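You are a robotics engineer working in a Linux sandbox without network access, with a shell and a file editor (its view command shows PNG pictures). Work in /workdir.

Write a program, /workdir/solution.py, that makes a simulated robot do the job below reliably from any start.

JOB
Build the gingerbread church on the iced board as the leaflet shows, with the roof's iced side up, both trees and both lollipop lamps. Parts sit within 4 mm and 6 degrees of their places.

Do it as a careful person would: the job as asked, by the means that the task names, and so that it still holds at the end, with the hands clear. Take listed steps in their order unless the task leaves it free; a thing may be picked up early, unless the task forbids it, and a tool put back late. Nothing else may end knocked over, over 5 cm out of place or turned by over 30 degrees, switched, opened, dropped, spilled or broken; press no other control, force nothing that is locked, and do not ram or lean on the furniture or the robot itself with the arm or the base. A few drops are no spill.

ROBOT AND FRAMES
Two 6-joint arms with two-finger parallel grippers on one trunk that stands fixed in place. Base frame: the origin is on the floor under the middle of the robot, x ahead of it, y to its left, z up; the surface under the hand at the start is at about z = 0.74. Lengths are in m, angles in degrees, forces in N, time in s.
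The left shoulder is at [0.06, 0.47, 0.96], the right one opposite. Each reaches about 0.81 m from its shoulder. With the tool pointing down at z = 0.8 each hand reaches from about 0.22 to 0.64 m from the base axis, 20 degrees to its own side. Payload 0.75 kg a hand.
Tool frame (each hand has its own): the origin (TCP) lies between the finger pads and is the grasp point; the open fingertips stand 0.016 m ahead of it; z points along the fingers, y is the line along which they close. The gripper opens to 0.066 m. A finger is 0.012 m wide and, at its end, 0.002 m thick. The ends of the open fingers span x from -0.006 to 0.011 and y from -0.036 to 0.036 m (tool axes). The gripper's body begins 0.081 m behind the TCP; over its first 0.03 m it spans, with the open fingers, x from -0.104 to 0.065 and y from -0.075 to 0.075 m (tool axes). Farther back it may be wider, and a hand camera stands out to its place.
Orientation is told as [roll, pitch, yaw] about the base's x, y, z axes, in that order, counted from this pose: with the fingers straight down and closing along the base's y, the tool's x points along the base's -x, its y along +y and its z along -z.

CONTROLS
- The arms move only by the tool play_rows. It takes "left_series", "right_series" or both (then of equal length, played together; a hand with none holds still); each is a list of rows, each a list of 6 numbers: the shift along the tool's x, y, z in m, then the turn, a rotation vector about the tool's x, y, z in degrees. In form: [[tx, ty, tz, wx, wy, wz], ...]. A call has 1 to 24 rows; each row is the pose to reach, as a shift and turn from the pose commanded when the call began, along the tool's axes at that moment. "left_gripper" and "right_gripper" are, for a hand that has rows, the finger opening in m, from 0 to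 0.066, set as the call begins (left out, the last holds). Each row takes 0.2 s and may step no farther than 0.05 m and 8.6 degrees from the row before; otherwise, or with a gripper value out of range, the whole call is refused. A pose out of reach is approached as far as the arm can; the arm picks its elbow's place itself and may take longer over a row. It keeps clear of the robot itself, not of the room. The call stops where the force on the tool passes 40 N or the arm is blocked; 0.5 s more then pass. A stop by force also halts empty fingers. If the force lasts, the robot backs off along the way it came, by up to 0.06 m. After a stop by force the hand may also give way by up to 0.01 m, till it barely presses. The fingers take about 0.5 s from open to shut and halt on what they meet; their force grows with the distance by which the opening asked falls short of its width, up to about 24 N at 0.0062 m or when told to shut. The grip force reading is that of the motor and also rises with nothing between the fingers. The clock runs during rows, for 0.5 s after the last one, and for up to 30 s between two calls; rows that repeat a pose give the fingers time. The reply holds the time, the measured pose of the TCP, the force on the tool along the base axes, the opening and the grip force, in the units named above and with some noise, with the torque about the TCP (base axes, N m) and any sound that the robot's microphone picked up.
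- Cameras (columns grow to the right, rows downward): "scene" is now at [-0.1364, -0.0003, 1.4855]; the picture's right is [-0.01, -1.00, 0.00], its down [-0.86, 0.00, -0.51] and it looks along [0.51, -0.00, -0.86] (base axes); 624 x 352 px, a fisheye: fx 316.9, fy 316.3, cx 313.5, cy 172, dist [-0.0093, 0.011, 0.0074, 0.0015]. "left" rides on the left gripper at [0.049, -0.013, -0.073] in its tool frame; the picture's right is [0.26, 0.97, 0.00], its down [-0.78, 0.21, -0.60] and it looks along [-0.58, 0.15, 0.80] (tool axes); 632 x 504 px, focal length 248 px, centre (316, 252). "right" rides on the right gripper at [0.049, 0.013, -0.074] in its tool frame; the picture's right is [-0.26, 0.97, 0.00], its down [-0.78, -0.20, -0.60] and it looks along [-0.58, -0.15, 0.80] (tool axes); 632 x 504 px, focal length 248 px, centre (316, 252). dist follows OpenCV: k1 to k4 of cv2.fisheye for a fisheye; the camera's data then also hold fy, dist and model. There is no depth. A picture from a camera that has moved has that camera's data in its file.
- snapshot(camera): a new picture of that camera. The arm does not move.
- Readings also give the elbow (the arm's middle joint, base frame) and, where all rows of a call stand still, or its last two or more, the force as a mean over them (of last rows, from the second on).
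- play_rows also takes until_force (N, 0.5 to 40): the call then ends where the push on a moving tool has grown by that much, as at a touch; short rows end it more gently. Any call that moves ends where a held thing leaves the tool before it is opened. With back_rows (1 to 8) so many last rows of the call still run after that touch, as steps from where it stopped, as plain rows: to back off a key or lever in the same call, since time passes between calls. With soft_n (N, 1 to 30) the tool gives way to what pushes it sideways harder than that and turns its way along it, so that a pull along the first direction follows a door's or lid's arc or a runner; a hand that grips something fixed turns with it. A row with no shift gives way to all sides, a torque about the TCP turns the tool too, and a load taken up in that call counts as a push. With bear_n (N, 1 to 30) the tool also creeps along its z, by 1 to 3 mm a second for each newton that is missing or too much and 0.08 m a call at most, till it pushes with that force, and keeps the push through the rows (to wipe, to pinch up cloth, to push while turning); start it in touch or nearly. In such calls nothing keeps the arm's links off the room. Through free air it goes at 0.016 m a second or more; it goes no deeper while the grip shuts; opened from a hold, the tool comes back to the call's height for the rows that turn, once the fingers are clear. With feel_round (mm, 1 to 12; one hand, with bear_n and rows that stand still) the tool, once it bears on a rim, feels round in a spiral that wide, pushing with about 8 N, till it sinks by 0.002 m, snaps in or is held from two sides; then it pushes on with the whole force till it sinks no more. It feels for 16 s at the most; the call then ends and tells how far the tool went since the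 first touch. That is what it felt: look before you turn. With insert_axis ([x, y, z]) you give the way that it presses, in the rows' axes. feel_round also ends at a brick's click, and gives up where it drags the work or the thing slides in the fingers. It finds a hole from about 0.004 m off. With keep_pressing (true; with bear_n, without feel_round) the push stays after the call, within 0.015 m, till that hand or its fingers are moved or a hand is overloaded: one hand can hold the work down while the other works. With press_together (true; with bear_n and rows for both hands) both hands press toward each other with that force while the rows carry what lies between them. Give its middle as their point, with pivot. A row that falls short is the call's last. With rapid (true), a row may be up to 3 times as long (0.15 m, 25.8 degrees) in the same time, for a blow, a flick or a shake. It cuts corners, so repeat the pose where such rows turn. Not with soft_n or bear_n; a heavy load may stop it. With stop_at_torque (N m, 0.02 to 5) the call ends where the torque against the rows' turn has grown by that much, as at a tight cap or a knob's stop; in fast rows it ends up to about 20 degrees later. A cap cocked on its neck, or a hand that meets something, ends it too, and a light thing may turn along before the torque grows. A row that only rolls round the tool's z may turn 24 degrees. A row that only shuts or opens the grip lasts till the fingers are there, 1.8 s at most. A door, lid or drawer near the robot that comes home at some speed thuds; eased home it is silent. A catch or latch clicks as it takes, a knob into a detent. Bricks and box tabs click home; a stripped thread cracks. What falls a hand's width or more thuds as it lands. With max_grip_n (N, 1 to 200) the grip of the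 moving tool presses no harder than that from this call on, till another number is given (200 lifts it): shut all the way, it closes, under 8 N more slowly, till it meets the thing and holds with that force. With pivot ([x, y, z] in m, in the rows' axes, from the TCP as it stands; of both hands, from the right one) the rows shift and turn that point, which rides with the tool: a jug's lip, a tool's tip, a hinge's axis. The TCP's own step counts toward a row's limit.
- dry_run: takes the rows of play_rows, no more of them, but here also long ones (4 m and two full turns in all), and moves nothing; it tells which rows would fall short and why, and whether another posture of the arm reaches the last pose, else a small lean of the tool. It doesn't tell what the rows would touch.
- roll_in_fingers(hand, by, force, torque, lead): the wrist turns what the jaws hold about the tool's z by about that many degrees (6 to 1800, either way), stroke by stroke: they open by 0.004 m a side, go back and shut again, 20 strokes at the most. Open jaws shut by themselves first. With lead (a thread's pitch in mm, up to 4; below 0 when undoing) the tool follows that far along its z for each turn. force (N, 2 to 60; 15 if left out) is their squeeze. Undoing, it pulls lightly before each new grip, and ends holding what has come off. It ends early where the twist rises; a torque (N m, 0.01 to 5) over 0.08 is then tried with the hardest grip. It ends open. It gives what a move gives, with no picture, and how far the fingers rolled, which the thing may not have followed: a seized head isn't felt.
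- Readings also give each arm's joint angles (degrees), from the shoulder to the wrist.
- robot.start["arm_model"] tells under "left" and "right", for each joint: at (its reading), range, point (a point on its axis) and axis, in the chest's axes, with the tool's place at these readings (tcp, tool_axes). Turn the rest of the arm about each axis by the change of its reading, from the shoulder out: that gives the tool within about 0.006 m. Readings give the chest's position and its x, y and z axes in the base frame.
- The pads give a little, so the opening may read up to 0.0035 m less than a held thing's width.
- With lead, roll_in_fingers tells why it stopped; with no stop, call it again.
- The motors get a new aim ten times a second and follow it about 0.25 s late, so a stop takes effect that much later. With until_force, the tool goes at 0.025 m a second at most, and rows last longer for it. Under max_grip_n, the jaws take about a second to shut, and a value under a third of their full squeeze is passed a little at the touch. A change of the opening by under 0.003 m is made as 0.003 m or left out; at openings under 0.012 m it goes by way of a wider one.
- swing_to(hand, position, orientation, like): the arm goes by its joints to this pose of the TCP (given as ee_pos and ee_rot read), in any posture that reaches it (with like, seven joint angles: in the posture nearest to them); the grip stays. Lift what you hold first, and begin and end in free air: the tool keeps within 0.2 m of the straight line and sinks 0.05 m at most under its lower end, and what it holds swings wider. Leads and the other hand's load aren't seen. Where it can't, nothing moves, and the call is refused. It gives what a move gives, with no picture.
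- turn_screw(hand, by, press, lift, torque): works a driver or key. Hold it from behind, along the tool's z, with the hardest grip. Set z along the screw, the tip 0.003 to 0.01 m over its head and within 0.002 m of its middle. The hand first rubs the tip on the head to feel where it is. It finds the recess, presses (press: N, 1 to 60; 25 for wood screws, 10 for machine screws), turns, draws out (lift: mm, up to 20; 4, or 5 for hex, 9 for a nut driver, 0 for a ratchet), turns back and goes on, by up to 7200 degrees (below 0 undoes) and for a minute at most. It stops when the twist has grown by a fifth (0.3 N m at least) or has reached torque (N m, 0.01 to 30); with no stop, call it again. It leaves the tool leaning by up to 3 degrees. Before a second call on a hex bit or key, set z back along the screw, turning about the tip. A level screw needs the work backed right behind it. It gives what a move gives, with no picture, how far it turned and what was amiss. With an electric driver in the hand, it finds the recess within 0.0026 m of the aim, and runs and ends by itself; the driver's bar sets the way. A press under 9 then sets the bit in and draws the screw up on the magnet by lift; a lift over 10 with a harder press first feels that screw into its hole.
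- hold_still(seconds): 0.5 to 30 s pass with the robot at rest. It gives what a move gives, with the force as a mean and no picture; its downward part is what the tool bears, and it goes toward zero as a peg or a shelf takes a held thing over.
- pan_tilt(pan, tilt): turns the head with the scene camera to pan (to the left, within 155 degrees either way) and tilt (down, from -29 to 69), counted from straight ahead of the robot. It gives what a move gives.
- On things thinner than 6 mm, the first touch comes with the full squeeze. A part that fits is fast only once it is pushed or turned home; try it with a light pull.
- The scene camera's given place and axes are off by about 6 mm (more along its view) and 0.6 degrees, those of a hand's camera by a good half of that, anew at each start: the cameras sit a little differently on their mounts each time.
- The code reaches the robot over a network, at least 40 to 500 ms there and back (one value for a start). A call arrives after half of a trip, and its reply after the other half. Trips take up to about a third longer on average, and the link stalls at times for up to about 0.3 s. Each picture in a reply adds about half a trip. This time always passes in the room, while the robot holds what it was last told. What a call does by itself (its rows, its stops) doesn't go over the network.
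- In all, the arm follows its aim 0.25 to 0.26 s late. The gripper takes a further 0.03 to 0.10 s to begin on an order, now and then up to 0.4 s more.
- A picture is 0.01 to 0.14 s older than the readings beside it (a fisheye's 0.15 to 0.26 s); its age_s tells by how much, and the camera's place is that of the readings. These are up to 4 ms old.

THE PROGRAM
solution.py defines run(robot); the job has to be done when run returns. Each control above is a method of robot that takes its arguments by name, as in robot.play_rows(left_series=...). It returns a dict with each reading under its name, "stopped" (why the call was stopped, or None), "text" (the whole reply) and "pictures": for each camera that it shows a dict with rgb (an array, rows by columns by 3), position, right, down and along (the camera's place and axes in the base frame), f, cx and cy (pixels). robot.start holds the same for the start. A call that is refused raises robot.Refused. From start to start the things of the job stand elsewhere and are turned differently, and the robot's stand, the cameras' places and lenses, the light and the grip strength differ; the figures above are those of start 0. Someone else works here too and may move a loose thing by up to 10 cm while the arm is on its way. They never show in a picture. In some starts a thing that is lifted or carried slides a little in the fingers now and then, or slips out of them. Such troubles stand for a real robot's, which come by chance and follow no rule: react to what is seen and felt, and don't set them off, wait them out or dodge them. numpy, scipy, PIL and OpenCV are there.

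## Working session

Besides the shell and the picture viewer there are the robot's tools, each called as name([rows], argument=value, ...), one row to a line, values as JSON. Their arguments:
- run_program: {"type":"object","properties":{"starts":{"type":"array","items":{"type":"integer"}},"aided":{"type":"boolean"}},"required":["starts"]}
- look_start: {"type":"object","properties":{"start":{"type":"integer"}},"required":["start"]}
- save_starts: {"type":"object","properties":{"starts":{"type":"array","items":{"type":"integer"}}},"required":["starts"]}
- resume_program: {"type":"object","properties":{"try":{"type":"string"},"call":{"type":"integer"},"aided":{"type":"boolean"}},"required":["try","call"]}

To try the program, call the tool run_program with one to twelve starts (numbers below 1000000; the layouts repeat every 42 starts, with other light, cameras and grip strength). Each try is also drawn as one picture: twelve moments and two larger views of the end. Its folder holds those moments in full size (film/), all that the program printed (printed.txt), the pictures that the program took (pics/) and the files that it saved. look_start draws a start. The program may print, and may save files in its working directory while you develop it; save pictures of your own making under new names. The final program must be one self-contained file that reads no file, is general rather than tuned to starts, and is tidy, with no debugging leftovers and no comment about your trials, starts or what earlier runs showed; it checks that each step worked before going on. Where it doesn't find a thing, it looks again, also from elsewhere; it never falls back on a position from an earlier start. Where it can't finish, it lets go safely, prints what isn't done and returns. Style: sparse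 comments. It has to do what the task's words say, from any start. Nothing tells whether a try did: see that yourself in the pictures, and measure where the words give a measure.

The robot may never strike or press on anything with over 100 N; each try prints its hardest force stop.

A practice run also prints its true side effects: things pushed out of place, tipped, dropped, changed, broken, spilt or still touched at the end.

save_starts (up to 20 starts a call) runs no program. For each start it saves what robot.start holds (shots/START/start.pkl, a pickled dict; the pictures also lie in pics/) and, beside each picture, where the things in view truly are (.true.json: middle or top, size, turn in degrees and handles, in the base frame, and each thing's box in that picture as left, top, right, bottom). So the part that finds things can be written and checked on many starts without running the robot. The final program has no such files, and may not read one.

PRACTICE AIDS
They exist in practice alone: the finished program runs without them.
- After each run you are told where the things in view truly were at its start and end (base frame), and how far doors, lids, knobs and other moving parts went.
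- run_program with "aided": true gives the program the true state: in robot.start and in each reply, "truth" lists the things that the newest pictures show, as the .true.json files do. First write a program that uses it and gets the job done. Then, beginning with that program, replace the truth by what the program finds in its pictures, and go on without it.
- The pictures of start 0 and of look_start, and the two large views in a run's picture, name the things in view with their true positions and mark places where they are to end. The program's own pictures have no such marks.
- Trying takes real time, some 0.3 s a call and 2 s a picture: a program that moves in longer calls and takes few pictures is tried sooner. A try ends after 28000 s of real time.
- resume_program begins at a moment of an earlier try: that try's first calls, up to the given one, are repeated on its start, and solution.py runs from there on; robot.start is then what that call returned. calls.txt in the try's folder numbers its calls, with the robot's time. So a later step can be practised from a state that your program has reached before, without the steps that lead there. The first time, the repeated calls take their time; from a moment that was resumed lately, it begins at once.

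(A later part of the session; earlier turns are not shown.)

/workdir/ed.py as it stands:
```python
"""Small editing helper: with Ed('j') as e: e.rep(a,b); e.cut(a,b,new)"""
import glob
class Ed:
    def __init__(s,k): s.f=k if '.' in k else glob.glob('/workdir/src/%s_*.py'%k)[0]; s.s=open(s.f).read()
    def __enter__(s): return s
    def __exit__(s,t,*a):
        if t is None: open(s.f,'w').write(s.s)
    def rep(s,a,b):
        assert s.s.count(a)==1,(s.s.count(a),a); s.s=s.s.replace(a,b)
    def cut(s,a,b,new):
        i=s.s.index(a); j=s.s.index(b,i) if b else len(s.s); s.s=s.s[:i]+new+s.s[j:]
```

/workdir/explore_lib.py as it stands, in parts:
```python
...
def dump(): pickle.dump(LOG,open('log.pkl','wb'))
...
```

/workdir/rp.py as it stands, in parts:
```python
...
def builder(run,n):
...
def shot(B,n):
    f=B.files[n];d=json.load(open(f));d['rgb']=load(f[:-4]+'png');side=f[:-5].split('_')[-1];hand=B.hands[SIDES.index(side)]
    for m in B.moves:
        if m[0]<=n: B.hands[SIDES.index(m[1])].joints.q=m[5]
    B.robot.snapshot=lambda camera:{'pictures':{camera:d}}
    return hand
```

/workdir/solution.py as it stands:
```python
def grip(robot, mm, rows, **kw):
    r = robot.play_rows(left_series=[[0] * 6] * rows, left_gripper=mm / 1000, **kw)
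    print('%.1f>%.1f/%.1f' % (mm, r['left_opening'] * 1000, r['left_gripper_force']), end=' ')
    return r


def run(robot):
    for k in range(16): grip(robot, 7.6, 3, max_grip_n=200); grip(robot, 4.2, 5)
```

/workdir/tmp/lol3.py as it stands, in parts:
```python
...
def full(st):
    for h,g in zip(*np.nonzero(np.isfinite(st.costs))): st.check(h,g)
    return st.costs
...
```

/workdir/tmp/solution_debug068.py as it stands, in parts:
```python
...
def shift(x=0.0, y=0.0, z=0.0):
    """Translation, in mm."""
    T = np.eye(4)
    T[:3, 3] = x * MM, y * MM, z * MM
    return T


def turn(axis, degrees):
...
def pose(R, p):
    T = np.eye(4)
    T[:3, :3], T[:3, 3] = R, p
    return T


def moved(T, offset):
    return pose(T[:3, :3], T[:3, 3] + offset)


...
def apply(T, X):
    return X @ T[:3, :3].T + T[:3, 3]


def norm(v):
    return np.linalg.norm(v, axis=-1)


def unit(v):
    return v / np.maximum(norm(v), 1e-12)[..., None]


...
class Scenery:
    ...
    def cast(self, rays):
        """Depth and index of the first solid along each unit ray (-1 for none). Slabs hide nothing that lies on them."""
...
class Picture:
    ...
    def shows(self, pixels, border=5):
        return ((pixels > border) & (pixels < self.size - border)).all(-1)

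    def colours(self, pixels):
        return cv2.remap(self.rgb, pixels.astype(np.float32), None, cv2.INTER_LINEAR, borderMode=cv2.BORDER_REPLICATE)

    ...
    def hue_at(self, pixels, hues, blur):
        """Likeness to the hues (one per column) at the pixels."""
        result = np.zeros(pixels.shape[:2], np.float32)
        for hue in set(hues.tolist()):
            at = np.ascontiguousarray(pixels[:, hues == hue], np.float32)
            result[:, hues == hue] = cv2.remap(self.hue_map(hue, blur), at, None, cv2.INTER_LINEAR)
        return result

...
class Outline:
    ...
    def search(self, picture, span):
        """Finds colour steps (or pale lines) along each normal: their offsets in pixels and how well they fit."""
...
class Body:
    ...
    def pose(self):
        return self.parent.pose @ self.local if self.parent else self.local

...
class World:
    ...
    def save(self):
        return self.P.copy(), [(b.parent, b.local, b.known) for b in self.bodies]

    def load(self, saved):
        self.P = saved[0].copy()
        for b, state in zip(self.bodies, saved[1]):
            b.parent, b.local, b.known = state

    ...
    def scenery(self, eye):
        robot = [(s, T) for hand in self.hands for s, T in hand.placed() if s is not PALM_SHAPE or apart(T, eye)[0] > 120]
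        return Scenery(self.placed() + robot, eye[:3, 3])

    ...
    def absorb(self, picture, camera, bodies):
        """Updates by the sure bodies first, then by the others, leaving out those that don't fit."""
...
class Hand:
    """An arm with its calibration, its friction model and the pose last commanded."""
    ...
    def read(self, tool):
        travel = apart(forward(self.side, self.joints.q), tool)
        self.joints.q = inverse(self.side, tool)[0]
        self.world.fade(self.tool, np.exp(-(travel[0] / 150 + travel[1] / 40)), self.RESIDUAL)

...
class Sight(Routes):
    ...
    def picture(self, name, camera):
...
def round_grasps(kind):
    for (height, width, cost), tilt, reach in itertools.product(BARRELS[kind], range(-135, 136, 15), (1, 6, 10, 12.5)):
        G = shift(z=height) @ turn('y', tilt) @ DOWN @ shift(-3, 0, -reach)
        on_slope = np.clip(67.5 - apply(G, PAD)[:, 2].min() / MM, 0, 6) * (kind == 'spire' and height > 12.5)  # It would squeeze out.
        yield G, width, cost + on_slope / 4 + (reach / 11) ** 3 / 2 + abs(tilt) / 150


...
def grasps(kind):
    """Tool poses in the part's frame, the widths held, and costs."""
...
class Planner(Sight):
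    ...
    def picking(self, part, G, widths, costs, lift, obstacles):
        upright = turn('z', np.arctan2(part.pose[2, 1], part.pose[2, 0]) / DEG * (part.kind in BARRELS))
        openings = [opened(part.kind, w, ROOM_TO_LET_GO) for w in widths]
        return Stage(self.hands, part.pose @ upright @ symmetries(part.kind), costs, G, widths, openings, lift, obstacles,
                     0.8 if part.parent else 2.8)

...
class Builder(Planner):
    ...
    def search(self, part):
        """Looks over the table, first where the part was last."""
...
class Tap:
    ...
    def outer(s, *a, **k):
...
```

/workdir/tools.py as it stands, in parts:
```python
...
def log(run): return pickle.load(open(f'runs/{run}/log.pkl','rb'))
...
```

View /workdir/tmp/a.png

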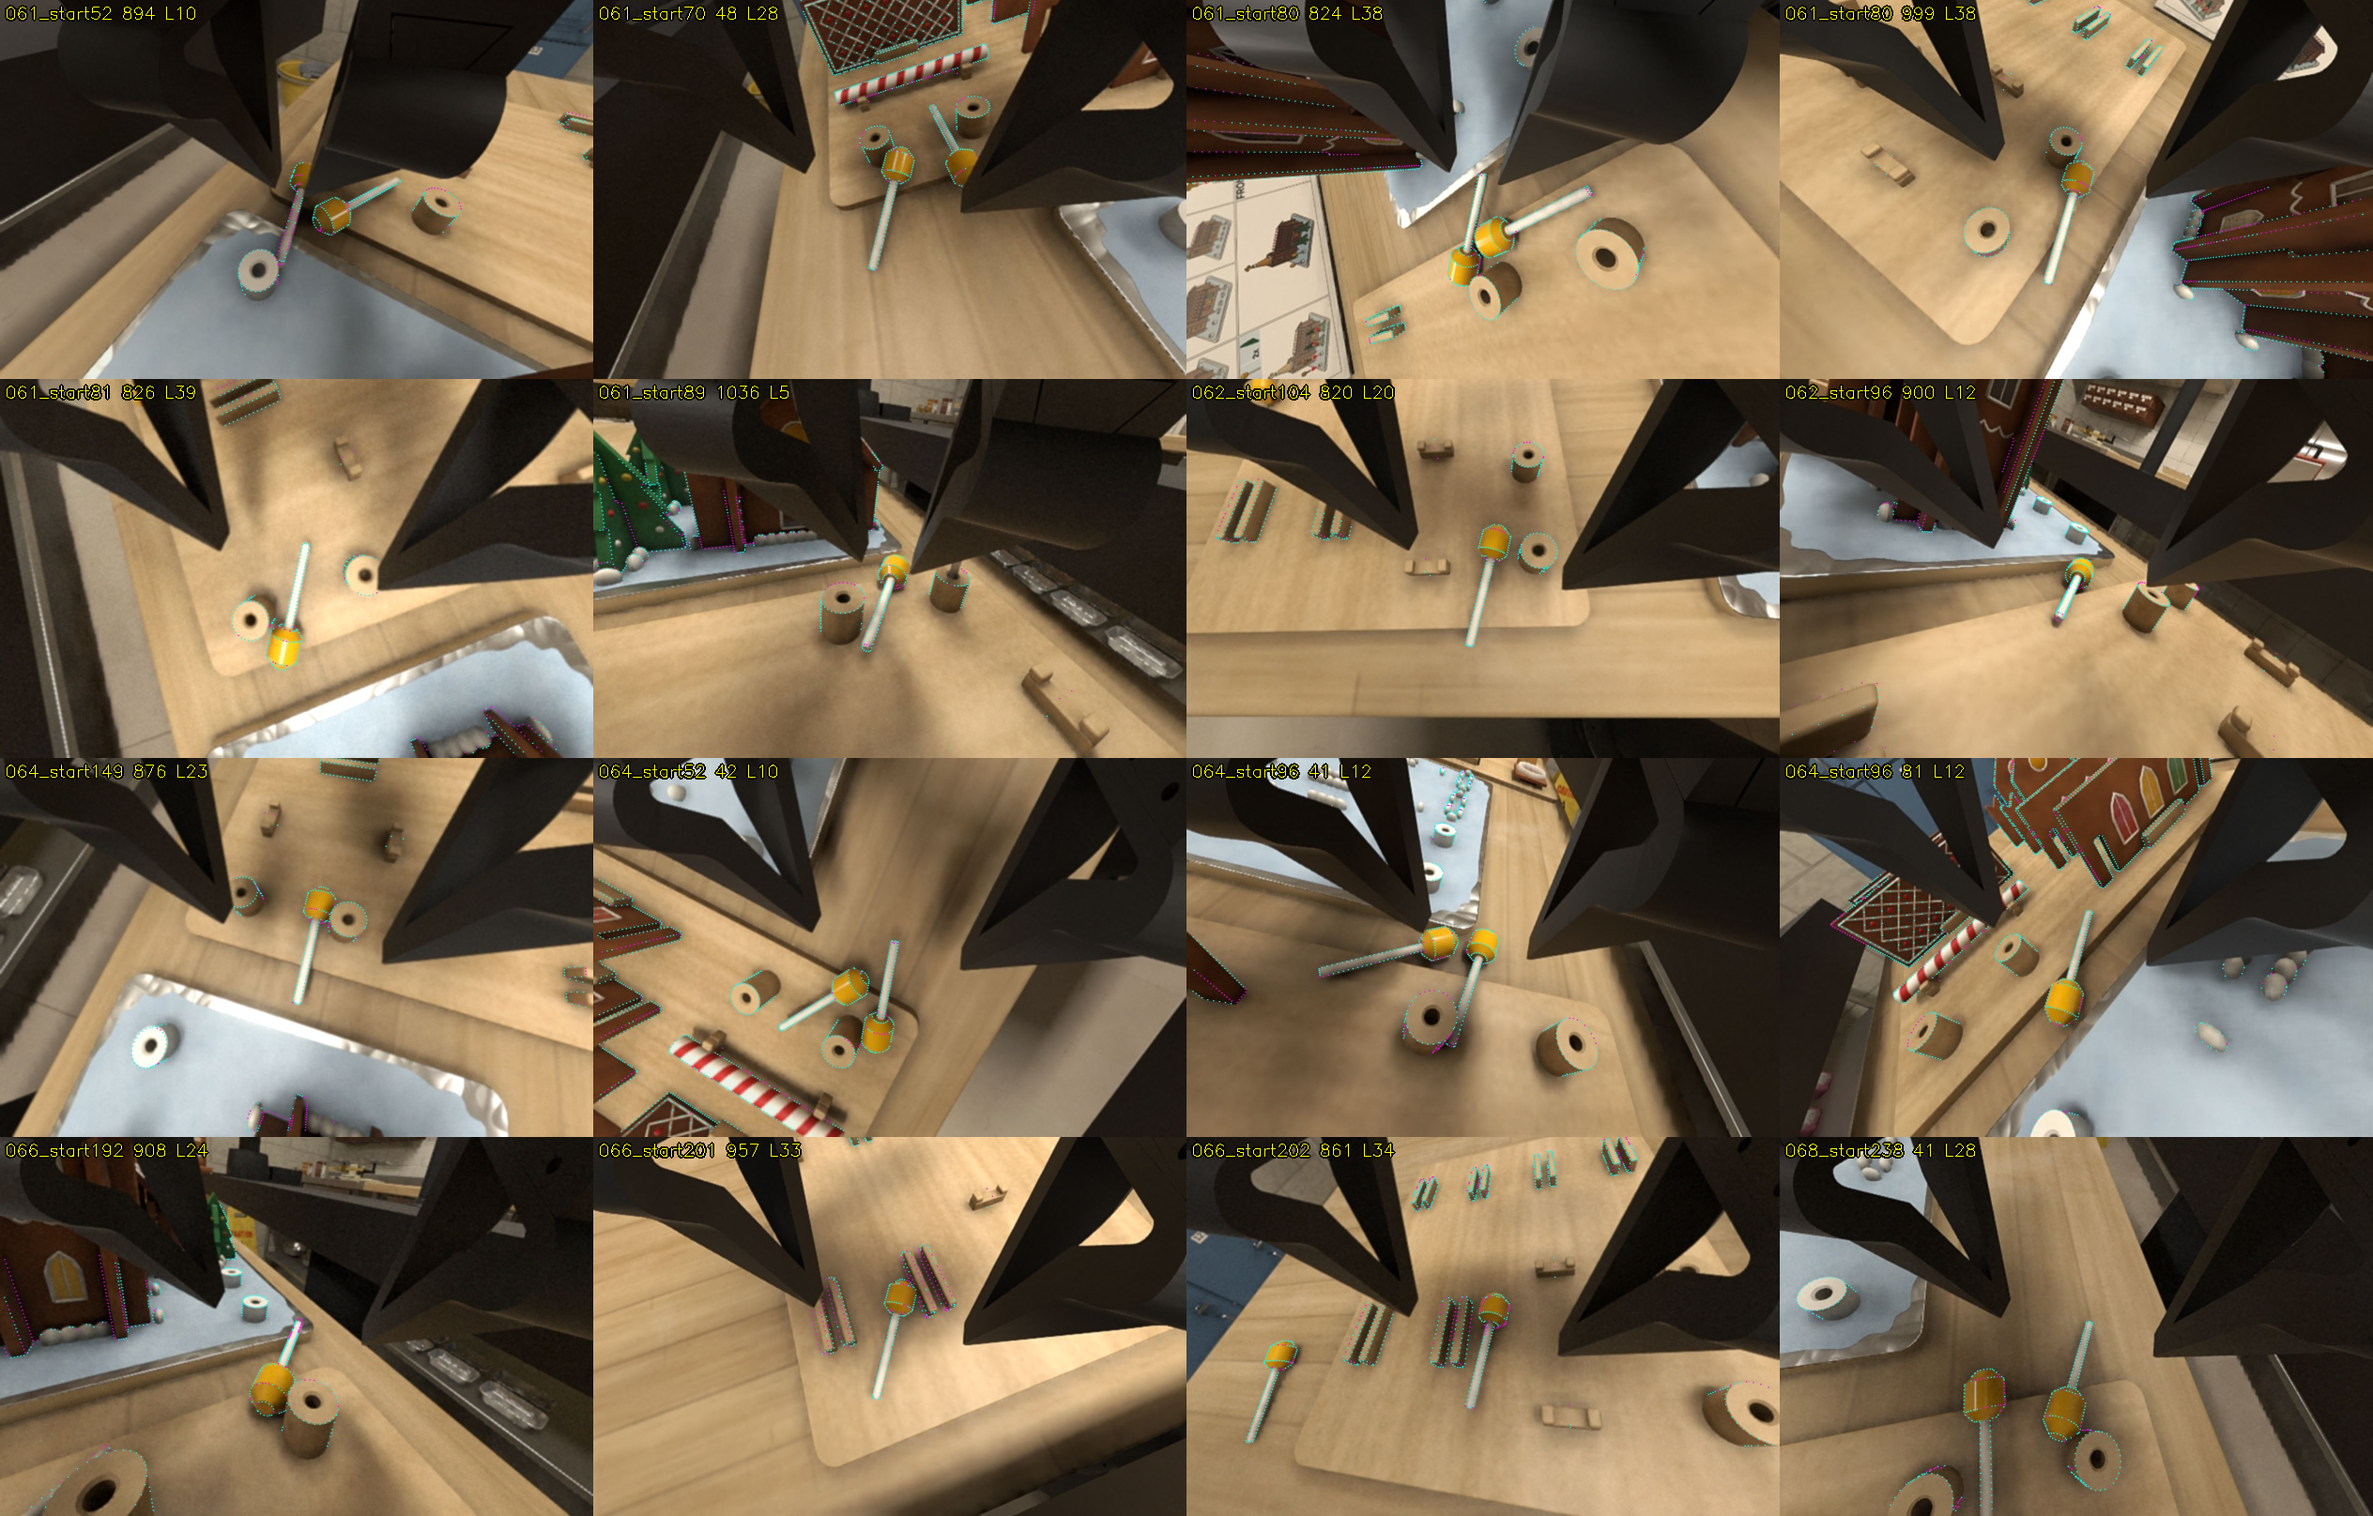

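```bash
cd /workdir; sed -n 1,100p src/b_shapes.py; grep -n "def lathe" -A32 src/a_base.py; grep -n "def done" -A30 src/a_base.py; grep -n "grasps(" src/*.py dbg.py fake*.py
```

```text
# ---------------------------------------------------------------- the kit (mm; plates stand on their origin, along x)

def mirrored(half):
    return half + [(-x, z) for x, z in half[::-1] if x]


def cookie(half, hue=BROWN):
    return Shape().plate(mirrored(half), 5.85, hue).done()


TIERS = [(25.9, 0), (25.9, 9.5), (18, 26), (21.8, 26), (13.4, 44), (16.4, 44)]
GABLE_U, NAVE_U, TOWER_U, AXIS_V = (-8.9, 101.1), 46.1, -73.9, 31.3
TREE_U, LAMP_U, FRONT_V = (21.1, 99.1), (-108.9, -50.9), -66.7
RACK_PITCH = (0, 66, 134, 200)
BOARD_SLAB = Shape().box((280, 215, 10), BLUE, shift(z=-10)).done()


def board_shape():
    s = Shape()
    s.solids += BOARD_SLAB.solids
    channels = [(shift(u, AXIS_V) @ turn('z', 90), np.arange(-4, 5) * 7.08, 66.7) for u in GABLE_U]
    channels += [(shift(TOWER_U + u, AXIS_V) @ turn('z', 90), np.arange(-1.5, 2) * 6.9, 37.75) for u in (-20, 20)]
    channels += [(shift(u, FRONT_V), (-18.3, -10.7, 10.7, 18.3), 29.7) for u in TREE_U]
    for (at, beads, stop), e in itertools.product(channels, (1, -1)):
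        s.bead((3.1, 5.15, 6), WHITE, at @ shift(e * stop, 0, 1.9))
        for x in beads:
            s.bead((4.67, 3.14, 6.1), WHITE, at @ shift(x, e * 6.6, 1.7))
    for u in LAMP_U:
        s.lathe([(9, 0), (9, 12.7), (4, 12.7)], WHITE, shift(u, FRONT_V))
    return s.done()


def tray_shape(x0, x1, y0, y1, racks, holders, cradles=()):
    s = Shape().box((x1 - x0, y1 - y0, 8), WOOD, shift((x0 + x1) / 2, (y0 + y1) / 2, -8))
    s.samples = []
    for (x, y, height), e in itertools.product(racks, (1, -1)):
        s.box((44.5, 5.6, height), WOOD, shift(x, y + e * 6.6), step=3)
    for x, y, radius, height in holders:
        s.lathe([(radius, 0), (radius, height), (4, height)], WOOD, shift(x, y))
    for x, y in cradles:
        s.box((8, 24, 12), WOOD, shift(x, y), step=30)
    return s.done()


def roof_shape():
    s, middle = Shape().plate(mirrored([(72.9, 0), (72.9, 73.9)]), 5.85, BROWN), np.array([0, -3.6, 36.95])
    for e in (1, -1):
        s.add_piping(middle + (-69, 0, e * 32.9), middle + (69, 0, e * 32.9), 28, BROWN)
        s.add_piping(middle + (e * 69, 0, -32.9), middle + (e * 69, 0, 32.9), 16, BROWN)
        for x, z in itertools.product(np.arange(-3, 4), np.arange(-1.5, 2)):
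            s.add_piping(*(middle + (18 * (x + t), 0, 16.5 * (z + e * t)) for t in (-0.5, 0.5)), 2, BROWN)
    return s.done()


def cap_shape():
    s = Shape().box((58, 58, 5), BROWN).box((32, 32, 6), BROWN, shift(z=-6))
    a = np.linspace(-45, 225, 19) * DEG
    s.lathe(np.c_[23.5 + 3.3 * np.cos(a), 8.3 + 4.7 * np.sin(a)], WHITE, solid=False)
    for k in range(12):
        corners = list(itertools.product((-2.2, 2.2), (-6, 6), (5, 11)))
        s.add_solid(np.r_[np.eye(3), -np.eye(3)], corners, WHITE, turn('z', 30 * k) @ shift(23.2))
    return s.done()


SHAPES = {
    'gable': cookie([(63, 0), (63, 61.7), (60.5, 64.2), (54.3, 57.6), (43.7, 68), (43.7, 33.6), (36.3, 33.6), (36.3, 75.5),
                     (0, 111.8)]),
    'nave wall': cookie([(51.3, 0), (51.3, 34.5), (58.7, 34.5), (58.7, 0), (69.9, 0), (69.9, 65.8)]),
    'lower tower wall': cookie([(33.9, 0), (33.9, 124.9), (23.7, 124.9), (23.7, 62), (16.3, 62), (16.3, 124.9)]),
    'upper tower wall': cookie([(16.3, 0), (16.3, 63), (23.7, 63), (23.7, 0), (33.9, 0), (33.9, 124.9)]),
    'roof panel': roof_shape(),
    'lower tree half': cookie(TIERS + [(8, 61.7), (3.7, 61.7), (3.7, 33.6)], GREEN),
    'upper tree half': cookie([(3.7, 34.5), (3.7, 0)] + TIERS + [(0, 73.7)], GREEN),
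    'cap': cap_shape(),
    'candy cane': Shape().lathe([(0, -65), (5.9, -65), (5.9, 65), (0, 65)], RED).done(),
    'spire': Shape().lathe([(0, 0), (19.6, 0), (19.6, 12.5), (8.8, 67.5)], WAFFLE)
                    .lathe([(0, 67.5), (8.5, 67.5), (8.5, 80.5), (4, 80.5)], WHITE).done(),
    'cross': Shape().plate(mirrored([(4.1, 0), (4.1, 19.3), (13.8, 19.3), (13.8, 27.6), (4.1, 27.6), (4.1, 37.7)]), 6.3,
                           YELLOW, step=1.5)
                    .lathe([(0.8, -12.5), (2, -10), (2, 0)], YELLOW, step=1.5).done(),
    'lollipop': Shape().lathe([(0, 0), (2.05, 0), (2.05, 48)], WHITE)
                       .lathe([(0, 48), (4.9, 48), (8.9, 52), (8.9, 64), (4, 69), (0, 69)], YELLOW, step=1.5).done(),
    'board': board_shape(),
    'left tray': tray_shape(-247, 79.6, -30, 230, [(0, y, 11.3) for y in RACK_PITCH] + [(-170, y, 11.3) for y in (134, 200)],
                            [(-210, 0, 10, 20), (-145, 0, 10, 20)], [(-215, 66), (-125, 66)]),
    'right tray': tray_shape(-280, 44.6, -230, 30, [(x, -y, h) for y in RACK_PITCH for x, h in ((0, 20.3), (-115, 11.4))],
                             [(-230, -185, 9.5, 12)]),
}


# ---------------------------------------------------------------- the robot (mm; sections z, x0, x1, y0, y1)

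FINGER = [(-76, -20, 20, 5, 29), (-52, -28, 31, 5, 29), (-40, -25, 22, 3, 27), (0, -8, 12, 0, 9), (15.7, -1.5, 8.5, 0, 2.6)]
PALM = [[(-112, -23, 23, -77, 77), (-73, -23, 23, -77, 77)], [(-96, 23, 66, -17, 17), (-76, 23, 66, -17, 17)],
        [(-140, -116, -20, -32, 32), (-90, -104, -20, -28, 28)], [(-205, -32, 32, -32, 32), (-112, -50, 36, -34, 34)]]


def robot_part(*stacks):
171:    def lathe(self, profile, hue, at=EYE, step=2.0, solid=True):
172-        """Points (radius, z), from the bottom outward and up, spun about z."""
173-        P = np.array(profile, float)
174-        d = np.diff(P, axis=0)
175-        out = unit(np.c_[d[:, 1], -d[:, 0]])
176-
177-        def spun(r, z, count):
178-            a = np.arange(count) * 2 * np.pi / count
179-            return np.c_[r * np.cos(a), r * np.sin(a), np.full(count, z)]
180-
181-        for k in range(len(d)):
182-            if abs(out[k, 0]) > 0.1:
183-                count = max(1, int(norm(d[k]) / step + 0.03))
184-                for t in (np.arange(count) + 0.5) / count:
185-                    n = spun(*out[k], 24)
186-                    self.add_samples(spun(*(P[k] + t * d[k]), 24), n, n, n, hue, SMOOTH, at)
187-            if solid and d[k, 1] > 0:
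188-                corners = np.r_[spun(*P[k], 12), spun(*P[k + 1], 12)]
189-                self.add_solid(np.r_[spun(*out[k], 24)[1::2], [(0, 0, 1), (0, 0, -1)]], corners, hue, at)
190-            if k and out[k - 1, 0] * out[k, 1] - out[k - 1, 1] * out[k, 0] > 0.45:
191-                count = max(12, int(2 * np.pi * P[k, 0] / step))
192-                along = np.cross([0, 0, 1], spun(1, 0, count))
193-                self.add_samples(spun(*P[k], count), along, spun(*out[k - 1], count), spun(*out[k], count), hue, SHARP, at)
194-        return self
195-
196-    def bead(self, radii, hue, at):
197-        k = np.arange(130) + 0.5
198-        z = 1 - k / 65
199-        ball = np.c_[np.sqrt(1 - z * z) * np.cos(2.39996 * k), np.sqrt(1 - z * z) * np.sin(2.39996 * k), z]
200-        n = unit(ball / radii)
201-        self.add_samples(ball * radii, n, n, n, hue, SMOOTH, at)
202-        normals = np.r_[np.eye(3), -np.eye(3), list(itertools.product((1, -1), repeat=3))] / radii
203-        self.add_solid(normals, ball * radii * 0.88, hue, at)
206:    def done(self):
207-        self.planes, self.balls, self.solid_hue = (np.array([s[k] for s in self.solids]) for k in range(3))
208-        self.corners = np.concatenate([s[3] for s in self.solids])
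209-        S = np.concatenate(self.samples) if self.samples else np.zeros((0, 15))
210-        S = S[self.distance(S[:, :3]) + S[:, 12] > -0.15 * MM]
211-        self.points, self.along, self.n1, self.n2 = S[:, 0:3], S[:, 3:6], S[:, 6:9], S[:, 9:12]
212-        self.bevel, self.hue, self.kind = S[:, 12], S[:, 13].astype(int), S[:, 14].astype(int)
213-        self.middle = (self.corners.min(0) + self.corners.max(0)) / 2
214-        self.radius = norm(self.corners - self.middle).max()
215-        grid = 12 * MM * np.stack(np.meshgrid(range(-6, 7), range(-3, 4), range(11)), -1).reshape(-1, 3)
216-        sparse = self.points[np.unique((self.points / (4 * MM)).round(), axis=0, return_index=True)[1]]
217-        self.skin = np.insert(np.r_[sparse, grid[self.distance(grid) < -MM]], 3, 0, axis=1)
218-        rng = np.random.default_rng(0)
219-        k = rng.choice(len(self.balls), 80, p=share(self.balls[:, 3] ** 1.5))
220-        self.core = np.array([rng.dirichlet(np.full(len(self.solids[j][3]), 0.2)) @ self.solids[j][3] for j in k])
221-        self.core_hue = self.solid_hue[k]
222-        return self
223-
224-    def distance(self, X, reach=12 * MM):
225-        """Signed distance of points from the solids (never overestimated), capped at `reach`."""
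226-        result = np.broadcast_to(reach, len(X)).copy()
227-        if len(X):
228-            centres, radii = self.balls[:, :3], self.balls[:, 3]
229-            k = np.nonzero(norm(centres - np.clip(centres, X.min(0), X.max(0))) < radii + result.max())[0]
230-            near = dot(X, X)[:, None] - 2 * X @ centres[k].T + dot(centres[k], centres[k])
231-            i, j = np.nonzero(near < (radii[k] + result[:, None]) ** 2)
232-            planes = self.planes[k[j]]
233-            np.minimum.at(result, i, (np.einsum('ijk,ik->ij', planes[..., :3], X[i]) - planes[..., 3]).max(1, initial=-1))
234-        return result
235-
236-    def clearance(self, skin, T=EYE, reach=25):
src/i_plan.py:24:def face_grasps(shape, sides):
src/i_plan.py:36:def edge_grasps(kind):
src/i_plan.py:43:def round_grasps(kind):
src/i_plan.py:50:def cap_grasps():
src/i_plan.py:58:def grasps(kind):
src/i_plan.py:61:    found = (round_grasps(kind) if kind in BARRELS else cap_grasps() if kind == 'cap' else
src/i_plan.py:62:             [*face_grasps(shape, SPINS[::12] if kind == 'roof panel' else [EYE]), *edge_grasps(kind)])
src/i_plan.py:96:    return pair_costs(kind, *grasps(kind)[:2], *grasps(kind)[:2])
src/i_plan.py:185:        G, widths, costs = grasps(kind)
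src/j_work.py:157:                stages = [self.picking(part, *grasps(part.kind), 40, obstacles)
src/j_work.py:208:        G, widths, costs = grasps(part.kind)
```

```bash
cd /workdir && cat dbg.py mk.py
```

```text
import pickle, time, traceback, base64, zlib, sys
LOG = open('log.txt', 'w')
STOP_AFTER, STATE, SKIP = 99, None, ()
#OPTIONS
np.set_printoptions(suppress=True, linewidth=220, precision=2)


class Tap:
    def __init__(s, robot):
        s.robot, s.start, s.Refused, s.n, s.truth, s.clock, s.t0 = robot, robot.start, robot.Refused, 0, [], 0, time.time()

    def __getattr__(s, name):
        def call(**k):
            s.n += 1
            r = getattr(s.robot, name)(**k)
            s.truth, s.clock = r.get('truth', s.truth) if name == 'snapshot' else s.truth, r.get('clock', s.clock)
            if r['stopped'] or 'sound' in r or 'out of reach' in r['text']:
                say('!!', name, r['stopped'], r.get('sound'), [l for l in r['text'].split('\n') if not l.startswith(('left_', 'right_', 'chest', 'head', 'clock', 'left joints', 'right joints'))], r['left_ee_pos'], r['right_ee_pos'])
            return r
        return call


def say(*a):
    print('%4d %5.0f %4.0f' % (TAP.n, TAP.clock, time.time() - TAP.t0), *a, file=LOG, flush=True)


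def six(T):
    d = logm(T)
    return '[%5.1f %5.1f %5.1f mm %5.1f %5.1f %5.1f deg]' % (*d[3:] / MM, *d[:3] / DEG)


def traced(name, show):
    inner = getattr(Builder, name)

    def outer(s, *a, **k):
        t = time.time()
        try:
            r = inner(s, *a, **k)
        except Failed as e:
            say('FAILED in', name, e)
            raise
        text = show(s, r, *a, **k)
        if text:
            say(name, text, '(%.1fs)' % (time.time() - t) if time.time() - t > 4 else '')
        return r
    setattr(Builder, name, outer)


def show_look(s, picture, hand, *a, **k):
    if picture is None:
        return 'REJECTED %.2f' % s.world.agreement()
    seen = [b for b in s.things if b.seen]
    found = s.world.outlines(picture, hand.camera, seen, 3)
    im = cv2.resize(np.clip(picture.rgb, 0, 255).astype(np.uint8), None, fx=2, fy=2, interpolation=cv2.INTER_CUBIC)
    for o in found.values():
        for p, w in zip(o.pixels, o.match(np.zeros(len(o.hue)), 0.9)[1]):
            cv2.circle(im, tuple(((p * 2 + .5) * 16).round().astype(int)), 14, (0, 255, 255) if w > .4 else (255, 0, 255), -1, cv2.LINE_AA, 4)
    cv2.imwrite('v%04d.jpg' % TAP.n, im[::-1, ::-1, ::-1], [cv2.IMWRITE_JPEG_QUALITY, 80])
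    short = lambda b: ''.join(w[:2] for w in b.kind.split()) + str(s.things.index(b))
    return hand.side[0] + ' ' + ' '.join('%s:%.0f/%d' % (short(b), 100 * b.fit, b.seen) for b in seen)


def true_error(s, b):
    d = [(np.array(t['centre']) - b.middle, t.get('tilt'), t['yaw']) for t in TAP.truth if t['name'].split()[-1] == b.kind.split()[-1]]
    d = min(d, key=lambda x: norm(x[0])) if d else None
    return '%s tilt %s yaw %s' % ((d[0] / MM).round(1), d[1], d[2]) if d and norm(d[0]) < 0.05 else '-'


def checkpoint(s):
    W, ix = s.world, lambda b: None if b is None else s.world.bodies.index(b)
    state = dict(n=TAP.n, P=W.P, bodies=[(ix(b.parent), b.local, b.known) for b in W.bodies], parts=[ix(g.part) for g in ALL_GOALS],
                 hands=[({k: v for k, v in vars(h).items() if isinstance(v, (np.ndarray, int, float))}, ix(h.held), h.joints.q) for h in s.hands],
                 own={k: v for k, v in vars(s).items() if k in ('gains', 'leaflet_anchor', 'surveyed')},
                 start={**{k: v for k, v in TAP.start.items() if '_ee_' in k}, 'pictures': {c: {**p, 'rgb': p['rgb'].shape} if not isinstance(p['rgb'], tuple) else p for c, p in TAP.start['pictures'].items()}})
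    for p in state['start']['pictures'].values():
        p['rgb'] = p['rgb'] if isinstance(p['rgb'], tuple) else p['rgb'].shape
    pickle.dump(state, open('state%04d.pkl' % TAP.n, 'wb'))
    say('checkpoint', TAP.n)


def restore(s, state):
    W = s.world
    W.P, TAP.n = state['P'], state['n']
    for b, (parent, local, known) in zip(W.bodies, state['bodies']):
        b.parent, b.local, b.known = None if parent is None else W.bodies[parent], local, known
    for g, k in zip(ALL_GOALS, state['parts']):
        g.part = None if k is None else W.bodies[k]
    for h, (values, held, q) in zip(s.hands, state['hands']):
        vars(h).update({k: v for k, v in values.items() if np.shape(v) == np.shape(getattr(h, k))})
        h.held, h.joints.q = None if held is None else W.bodies[held], q
    vars(s).update(state['own'])


def part_off(s, hand):
    goal, release = s.now
    B, got = s.board.pose, hand.held.pose @ inv(release)
    want = B @ goal.target((got - B @ goal.target())[2, 3] / MM)
    return six(pose(B[:3, :3].T @ got[:3, :3] @ want[:3, :3].T @ B[:3, :3], B[:3, :3].T @ (got - want)[:3, 3]))


def show_line(s, ok, hand, T, *a, **k):
    e = pose((hand.tool.pose @ inv(T))[:3, :3], (hand.tool.pose - T)[:3, 3])
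    extra = 'part ' + part_off(s, hand) if hand.held and getattr(s, 'now', None) else ''
    return '%s off %s f %s %s' % (hand.side[0], six(e), np.array(s.reply[hand.side + '_ft_force']), extra)


inner_seat, inner_install = Builder.seat, Builder.install


def seat(s, goal, hand, release, **k):
    s.now = goal, release
    try:
        return inner_seat(s, goal, hand, release, **k)
    finally:
        s.now = None


def install(s, goal):
    k = ALL_GOALS.index(goal)
    checkpoint(s)
    if k >= STOP_AFTER:
        raise SystemExit
    say('=====', k, goal.kind)
    inner_install(s, goal)
    if goal.part:
        say('placed', k, goal.kind, six(inv(goal.at) @ goal.part.local), 'true-est', true_error(s, goal.part))


Builder.seat, Builder.install = seat, install
traced('look', show_look)
traced('line', show_line)
def show_sink(s, r, hand, mm):
    goal, release = s.now
    return 'part %s step %.1f f %s' % (part_off(s, hand), mm, np.array(s.reply[hand.side + '_ft_force']))


traced('sink', show_sink)
traced('peck', lambda s, r, goal, hand, place, top, bottom: '%s %s %s' % (goal.kind, top, 'through' if r else 'CAUGHT'))
traced('grip', lambda s, r, hand, opening, *a, **k: '%s %s -> %.1f %.1f N' % (hand.side[0], opening, hand.opening, hand.force))
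traced('hunt', lambda s, r, b, *a, **k: '%s %s %.2f %s %s' % (b.kind, b.middle.round(3) * 1000, b.fit, b.pose[:3, 2], true_error(s, b)) if b.known else '')
traced('plan', lambda s, r, part, goal: '' if not isinstance(part, Body) else 'NONE' if not r[0] else ' > '.join('%s %s dir %s' % (h.side[0], (G[:3, 3] / MM).round(0), G[:3, 2]) for h, G, w, at in r[0]) + ' release ' + six(r[1]) + ' cost %.1f' % r[2])
traced('take', lambda s, r, hand, part, G, w: '%s %s' % (part.kind, six(inv(G) @ inv(part.local))))
traced('survey', lambda s, r: ' '.join('\n   %s %s %s' % (h.side, h.joints.local / DEG, six(inv(h.mount) @ h.camera.local)) for h in s.hands) + ' '.join('\n   %s %s %s' % (b.kind, b.known, b.middle.round(4) * 1000) for b in [s.board] + s.parts[-4:]))
traced('confirm', lambda s, r, b, *a, **k: '%s %s true-est %s' % (b.kind, r, true_error(s, b)))
traced('straighten', lambda s, r, g: '%s %s' % (g.kind, g.part and six(inv(g.at) @ g.part.local)))
traced('anchor', lambda s, r, h, q: '%s adrift %s off %s' % (h.side, h.adrift, (h.joints.q - q) / DEG))
traced('calibrate', lambda s, r, *a: str(r))
traced('put_aside', lambda s, r, *a, **k: str(r))
traced('watch', lambda s, r, *a, **k: '' if r else 'NOVIEW')
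traced('inspect', lambda s, r: 'done')
traced('seat', lambda s, r, *a, **k: '')
traced('lose', lambda s, r, b: b.kind)
traced('search', lambda s, r, b: b.kind)
traced('measure_held', lambda s, r, hand, *a, **k: '%s in hand %s true-est %s' % (hand.held.kind, six(inv(hand.held.local)), true_error(s, hand.held)))
traced('carry', lambda s, r, *a: '')
traced('close_on', lambda s, r, *a: '')
traced('uncertainty', lambda s, r, e: '%.2f' % r)
traced('draw_board_near', lambda s, r: '%s %.1f' % (s.board.pose[:3, 3] * 1000, heading(s.board.pose)))


inner_follow, MOVES = Motion.follow, []


def follow(s, hand, path, *a, **k):
    q0 = hand.joints.q.copy()
    inner_follow(s, hand, path, *a, **k)
    if sys._getframe(2).f_code.co_name == 'peck':
        say('line', show_line(s, 0, hand, forward(hand.side, path[-1])))
    MOVES.append((TAP.n, hand.side, q0, np.array(path) - hand.joints.local, hand.command.copy(), hand.joints.q.copy(), hand.held and hand.held.kind))


Motion.follow = follow


def run(robot):
    global TAP, ALL_GOALS
    TAP = Tap(robot)
    state = STATE and pickle.loads(zlib.decompress(base64.b64decode(STATE)))
    if state:
        TAP.start = {**state['start'], 'pictures': {c: {**p, 'rgb': np.zeros(p['rgb'], np.uint8)} for c, p in state['start']['pictures'].items()}}
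    builder = Builder(TAP)
    ALL_GOALS = list(builder.goals)
    builder.goals = [g for k, g in enumerate(ALL_GOALS) if k not in SKIP]
    try:
        if state:
            restore(builder, state)
            builder.survey = builder.draw_board_near = builder.clear_site = lambda: None
        try:
            builder.build()
        except Failed as e:
            print('Giving up:', e)
        builder.finish()
        for k, g in enumerate(ALL_GOALS):
            if g.part:
                say('final', k, g.kind, six(inv(g.at) @ g.part.local), 'miss %.2f' % g.miss())
        if TAP.truth:
            for name in ('scene', 'left', 'right'):
                TAP.snapshot(camera=name)
                say('truth', name, TAP.truth)
    except SystemExit:
        pass
    except Exception:
        say(traceback.format_exc())
        print(traceback.format_exc()[-600:])
    pickle.dump(MOVES, open('moves.pkl', 'wb'))
    say('end', [h.joints.local / DEG for h in builder.hands])
    print('calls', TAP.n, 'real %.0f s' % (time.time() - TAP.t0), 'cpu %.0f' % time.process_time())
"""mk.py [stop=N] [state=runs/X/stateNNNN.pkl] [skip=1,2] [extra=file]: builds solution.py with the debug layer."""
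import glob,sys,base64,zlib
o=dict(a.split('=') for a in sys.argv[1:]);t=''
if 'stop' in o: t+='STOP_AFTER = %s\n'%o['stop']
if 'skip' in o: t+='SKIP = (%s,)\n'%o['skip']
if 'state' in o: t+='STATE = %r\n'%base64.b64encode(zlib.compress(open(o['state'],'rb').read())).decode()
src=''.join(open(f).read() for f in sorted(glob.glob('/workdir/src/*.py')))+'\n\n'+open('/workdir/dbg.py').read().replace('#OPTIONS\n',t)
if 'extra' in o: src+='\n\n'+open(o['extra']).read()
open('/workdir/solution.py','w').write(src);compile(src,'solution.py','exec')
```

```bash
cd /workdir && rm -rf bak/src_068 && cp -r src bak/src_068 && cat > tmp/cane3.py <<'EOF'
import sys,re,subprocess
from rp import *
te=subprocess.run('python3 te.py '+sys.argv[1],shell=True,capture_output=True,text=True).stdout.split('\n')
runs=[(a.split()[0],float(re.search(r'stick \[array\(\[ *(-?[\d.]+)',b).group(1))) for a,b in zip(te[::2],te[1::2]) if 'stick [array' in b]
out=[]
for run,true in runs:
    L=open(f'runs/{run}/log.txt').read().split('\n')
    i=max(k for k,l in enumerate(L) if ' placed 11 ' in l or 'straighten candy' in l)
    cps=[int(l[:4]) for l in L[i:] if 'checkpoint' in l]
    if not cps: continue
    looks=[int(l[:4]) for l in L[i-2:] if ' look ' in l and (m:=re.search(r'caca9:\d+/(\d+)',l)) and int(m.group(1))>95]
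    for n in looks:
        cp=min([c for c in cps if c>n] or [cps[-1]])
        B=builder(run,cp);g=B.goals[11];p=g.part
        p.local=moved(p.local,[(g.at[0,3]+true*MM)-p.local[0,3],0,0])
        h=shot(B,n)
        if n<=int(L[i][:4]): h.opening=21
        else: h.opening=66
        B.world.find_ends=lambda *a:None
        pic=B.picture(h.side,h.camera)
        eye=apply(inv(p.pose),h.camera.pose[:3,3]); 
        if abs(eye[2])>0.09 or unit(p.middle-h.camera.pose[:3,3])[2]>-0.6: continue
        B.world.absorb(pic,h.camera,[b for b in B.things if b.parent is B.board and b is not p]+[B.board])
        T0=p.local
        along=np.arange(-77,77.1,0.5);camera=h.camera;cane=p
        line = apply(cane.pose, unit(eye * [1, 1, 0]) * 5.9 * MM + np.outer(along, [0, 0, MM]))
        pixels, rays = pic.pixels(camera.pose, line), line - camera.pose[:3, 3]
        shown = pic.shows(pixels) & (B.world.scenery(camera.pose).cast(unit(rays))[0] > norm(rays) - 5 * MM)
        sign=np.sign(p.local[0,2])
        like=pic.hue_at(pixels[None], np.full(len(line), RED), 0.7)[0]
        cols=pic.colours(pixels[None])[0]
        out.append(dict(run=run,n=n,true=true,eye=eye*[1,1,sign],steep=unit(rays[154])[2],shown=shown[::int(sign)],like=like[::int(sign)],cols=cols[::int(sign)]))
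pickle.dump(out,open('tmp/cane3_%s.pkl'%sys.argv[1][:3],'wb'));print(len(out))
EOF
export PYTHONPATH=.:$PYTHONPATH; (timeout 280 python3 tmp/cane3.py 068 > tmp/c3a.txt 2>&1 &); (timeout 280 python3 tmp/cane3.py "064 066" > tmp/c3b.txt 2>&1 &)
cat > tmp/e1.py <<'EOF'
from ed import Ed
with Ed('i') as e:
    e.rep("""BARRELS = {'lollipop': [(58, 17.8, 0), (40, 4.1, 14), (28, 4.1, 14), (18, 4.1, 15)],
""","""BARRELS = {'lollipop': [(58, 17.8, 0)],
""")
    e.rep("""# Where plates may be held""","""# How a hemmed-in lamp may be taken out: height, width, cost, slant of the grip across the axis.
MAKESHIFTS = [(58, 21, 4, 45), (58, 21, 4, -45), (58, 21, 5, 25), (58, 21, 5, -25), (40, 4.1, 35, 0), (22, 4.1, 35, 0)]
# Where plates may be held""")
    e.rep("""def round_grasps(kind):
    for (height, width, cost), tilt, reach in itertools.product(BARRELS[kind], range(-135, 136, 15), (1, 6, 10, 12.5)):
        G = shift(z=height) @ turn('y', tilt) @ DOWN @ shift(-3, 0, -reach)
""","""def round_grasps(kind, makeshift):
    places = [(*place, 0) for place in BARRELS[kind]] + MAKESHIFTS * (makeshift and kind == 'lollipop')
    for (height, width, cost, slant), tilt, reach in itertools.product(places, range(-135, 136, 15), (1, 6, 10, 12.5)):
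        G = shift(z=height) @ turn('x', slant) @ turn('y', tilt) @ DOWN @ shift(-3, 0, -reach)
""")
    e.rep("def grasps(kind):","def grasps(kind, makeshift=False):")
    e.rep("(round_grasps(kind) if kind","(round_grasps(kind, makeshift) if kind")
    e.rep("""        jitter = min(goal.setbacks, 1.5) * np.random.default_rng(goal.setbacks).random(len(costs))
        costs = np.where(widths < Hand.THIN, np.inf, costs + jitter)
""","""        costs = costs + min(goal.setbacks, 1.5) * np.random.default_rng(goal.setbacks).random(len(costs))
""")
with Ed('j') as e:
    e.rep("self.picking(part, *grasps(part.kind), 40, obstacles)","self.picking(part, *grasps(part.kind, True), 40, obstacles)")
    e.rep("        G, widths, costs = grasps(part.kind)\n","        G, widths, costs = grasps(part.kind, part.parent is not self.board)\n")
EOF
sleep 100; cat tmp/c3a.txt tmp/c3b.txt; cat dev.py
```

```text
48
90
import sys,pickle,time,glob,os
os.environ['OMP_NUM_THREADS']='1'
for f in sorted(glob.glob('/workdir/src/*.py')): exec(compile(open(f).read(),f,'exec'))
from tools import snaps,save,grid,label,log,start,truth,load
np.set_printoptions(suppress=True,linewidth=200,precision=2)
def draw(pic,found,scale=1,flip=True):
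    im=cv2.resize(np.clip(pic.rgb,0,255).astype(np.uint8),None,fx=scale,fy=scale,interpolation=cv2.INTER_CUBIC)
    for o in found.values():
        for p,ww in zip(o.pixels,getattr(o,'weight',np.ones(len(o.pixels)))): cv2.circle(im,tuple((((p+.5)*scale-.5)*16).round().astype(int)),int(6*scale),(0,255,255) if ww>.4 else (255,0,255),-1,cv2.LINE_AA,4)
    return np.ascontiguousarray(im[::-1,::-1]) if flip else im
def true_layout(s):
    t=truth(s);g=lambda n:[x for x in t if x['name']==n]
    nv=sorted(g('nave wall'),key=lambda x:x['centre'][1])[0];tw=sorted(g('tower wall'),key=lambda x:-x['centre'][1]);b=g('iced cake board')[0]
    d=np.array(tw[0]['centre'])-tw[3]['centre'];yaw=np.arctan2(-d[0],d[1])/DEG
    P=lambda c,y:shift(c[0]*1e3,c[1]*1e3,748)@turn('z',y)
    return {'left tray':P(nv['centre'],nv['yaw']),'right tray':P(tw[0]['centre'],yaw),'board':shift(z=2)@P(b['centre'],b['yaw'])}
```

```bash
cd /workdir && export PYTHONPATH=.:$PYTHONPATH; cat > tmp/cane4.py <<'EOF'
from dev import *
D=pickle.load(open('tmp/cane3_068.pkl','rb'))+pickle.load(open('tmp/cane3_064.pkl','rb'))
along=np.arange(-77,77.1,0.5);rows=[];ims=[]
for d in D:
    sh=d['shown'];a,b=sh[:48].all(),sh[-48:].all()
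    if not(a or b): continue
    like=sh*(d['like']-0.35);S=np.convolve(like,np.ones(261),'valid');c=along[130:-130]
    w=np.exp((S-S.max())/0.5);e=(w*c).sum()/w.sum()
    rows.append((a,b,d['eye'][2]/MM,d['steep'],c[S.argmax()],e,norm(d['eye'])/MM))
    if a and b and abs(d['eye'][2])<0.065 and d['steep']<-0.75:
        print(d['run'],d['n'],'true',d['true'],'eye',d['eye']/MM,'%.2f  %.1f %.1f'%(d['steep'],c[S.argmax()],e))
        ims.append(np.concatenate([np.repeat(np.clip(d['cols'],0,255)[None],5,0),np.repeat((d['like'][None,:,None]*255*np.ones(3)),3,0)]))
R=np.array(rows,float)
for name,m in (('both',(R[:,0]*R[:,1])>0),('tower end',(R[:,0]*(1-R[:,1]))>0),('far end',(R[:,1]*(1-R[:,0]))>0)):
    for nm,m2 in (('ok',(abs(R[:,2])<65)&(R[:,3]<-0.75)),('oblique',~((abs(R[:,2])<65)&(R[:,3]<-0.75)))):
        x=R[m&m2]; print(name,nm,len(x),x[:,4:6].mean(0),x[:,4:6].std(0),np.abs(x[:,5]).max() if len(x) else '')
im=cv2.resize(np.concatenate(ims).astype(np.uint8),None,fx=4,fy=3,interpolation=cv2.INTER_NEAREST);im[:,[24*4+2,284*4+2]]=(0,255,0)
save('tmp/a.png',im)
EOF
python3 tmp/cane4.py
```

```text
068_start213 574 true -0.5 eye [-131.02    9.95  -25.97] -0.98  -0.5 -0.3
068_start213 882 true -0.5 eye [-151.75   71.4    53.51] -0.86  0.0 0.0
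068_start213 884 true -0.5 eye [-164.4    76.38  -50.76] -0.88  0.0 0.1
068_start213 886 true -0.5 eye [-164.49   76.09  -51.26] -0.88  0.0 0.1
068_start213 891 true -0.5 eye [-164.31   75.38  -51.67] -0.88  0.0 0.1
068_start216 619 true 2.0 eye [-139.23    9.06  -25.15] -0.98  -0.5 -0.5
068_start221 565 true 0.5 eye [-135.17  -23.79  -26.91] -0.96  0.0 0.1
068_start231 614 true -1.1 eye [-142.64   15.1   -24.66] -0.98  0.0 0.2
068_start238 601 true 3.0 eye [-138.63   10.95  -33.91] -0.97  -1.5 -1.7
068_start245 552 true 1.5 eye [-131.31   10.32  -26.17] -0.98  -1.0 -1.3
068_start245 601 true 1.5 eye [-176.67  -22.69  -16.68] -0.99  -1.0 -0.9
068_start251 1024 true 5.9 eye [-144.32   47.41   44.23] -0.91  4.0 3.4
068_start251 1026 true 5.9 eye [-144.32   47.11   43.84] -0.91  4.0 3.3
068_start251 1028 true 5.9 eye [-144.02   47.01   43.74] -0.91  4.0 3.1
068_start251 1033 true 5.9 eye [-143.62   46.71   43.24] -0.91  3.5 2.9
064_start142 589 true 0.5 eye [-139.98  -24.14  -28.39] -0.97  0.5 0.5
064_start142 945 true 0.5 eye [-106.59  -45.38   61.98] -0.80  0.0 0.1
064_start143 566 true 1.6 eye [-156.9  -101.69  -14.18] -0.84  -1.0 -1.5
064_start143 601 true 1.6 eye [-196.23 -150.32  -59.71] -0.77  -0.5 -0.8
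064_start149 603 true 3.2 eye [-209.07 -125.36  -14.08] -0.86  -0.5 -0.5
064_start156 604 true -0.9 eye [-140.28    9.38   19.01] -0.99  -0.5 -4.3
064_start156 918 true -0.9 eye [-127.52  -44.47   36.08] -0.91  0.0 -0.0
064_start156 920 true -0.9 eye [-126.8   -44.68   35.88] -0.91  0.0 0.1
064_start156 927 true -0.9 eye [-125.07  -45.29   35.79] -0.91  0.0 0.0
064_start156 931 true -0.9 eye [-154.15   50.11   -6.75] -0.95  0.0 0.0
064_start167 749 true -1.1 eye [-190.36   35.62   24.54] -0.98  1.0 0.9
064_start52 598 true 2.1 eye [-141.78   15.26  -26.97] -0.97  -1.5 -1.5
064_start85 567 true 2.1 eye [-139.57   11.03  -26.48] -0.98  -1.0 -1.1
064_start85 589 true 2.1 eye [-116.73   33.73   50.31] -0.88  -1.0 -1.2
064_start85 591 true 2.1 eye [-116.03   33.93   50.7 ] -0.88  -1.5 -1.2
064_start85 597 true 2.1 eye [-114.74   34.03   50.9 ] -0.88  -1.0 -1.3
064_start85 602 true 2.1 eye [-113.15   34.33   51.29] -0.87  -1.0 -1.1
064_start90 629 true 0.4 eye [-143.13   10.55  -23.04] -0.98  0.0 -0.0
064_start92 562 true 2.2 eye [-143.78   15.04  -17.19] -0.98  -0.5 -0.4
064_start92 878 true 2.2 eye [-98.65  68.62  28.77] -0.80  0.0 -0.0
064_start92 880 true 2.2 eye [-96.16  68.63  28.94] -0.79  0.0 -0.1
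064_start92 882 true 2.2 eye [-95.96  68.93  28.94] -0.79  0.0 -0.0
064_start92 891 true 2.2 eye [-94.76  70.03  28.94] -0.78  0.0 -0.1
066_start190 502 true 1.0 eye [-135.74   14.47  -27.18] -0.97  0.0 -0.1
066_start193 600 true 3.7 eye [-141.01   10.63  -28.35] -0.98  -1.0 -1.1
066_start193 670 true 3.7 eye [-182.05  -79.98  -37.5 ] -0.90  -0.5 0.1
066_start197 563 true 3.8 eye [-142.97   17.79  -19.96] -0.98  -0.5 -0.5
both ok 42 [ 0.01 -0.16] [1.36 1.37] 4.294418747773934
both oblique 25 [-0.18 -0.1 ] [0.89 0.61] 1.120841931269392
tower end ok 30 [-2.77 -3.02] [2.5 2.3] 7.68571568485005
tower end oblique 13 [-1.   -1.28] [0.94 1.1 ] 3.8843609419533585
far end ok 15 [1.37 2.01] [3.75 3.53] 11.478686580953191
far end oblique 4 [0.5  0.61] [0.   0.18] 0.7473230630131484
```

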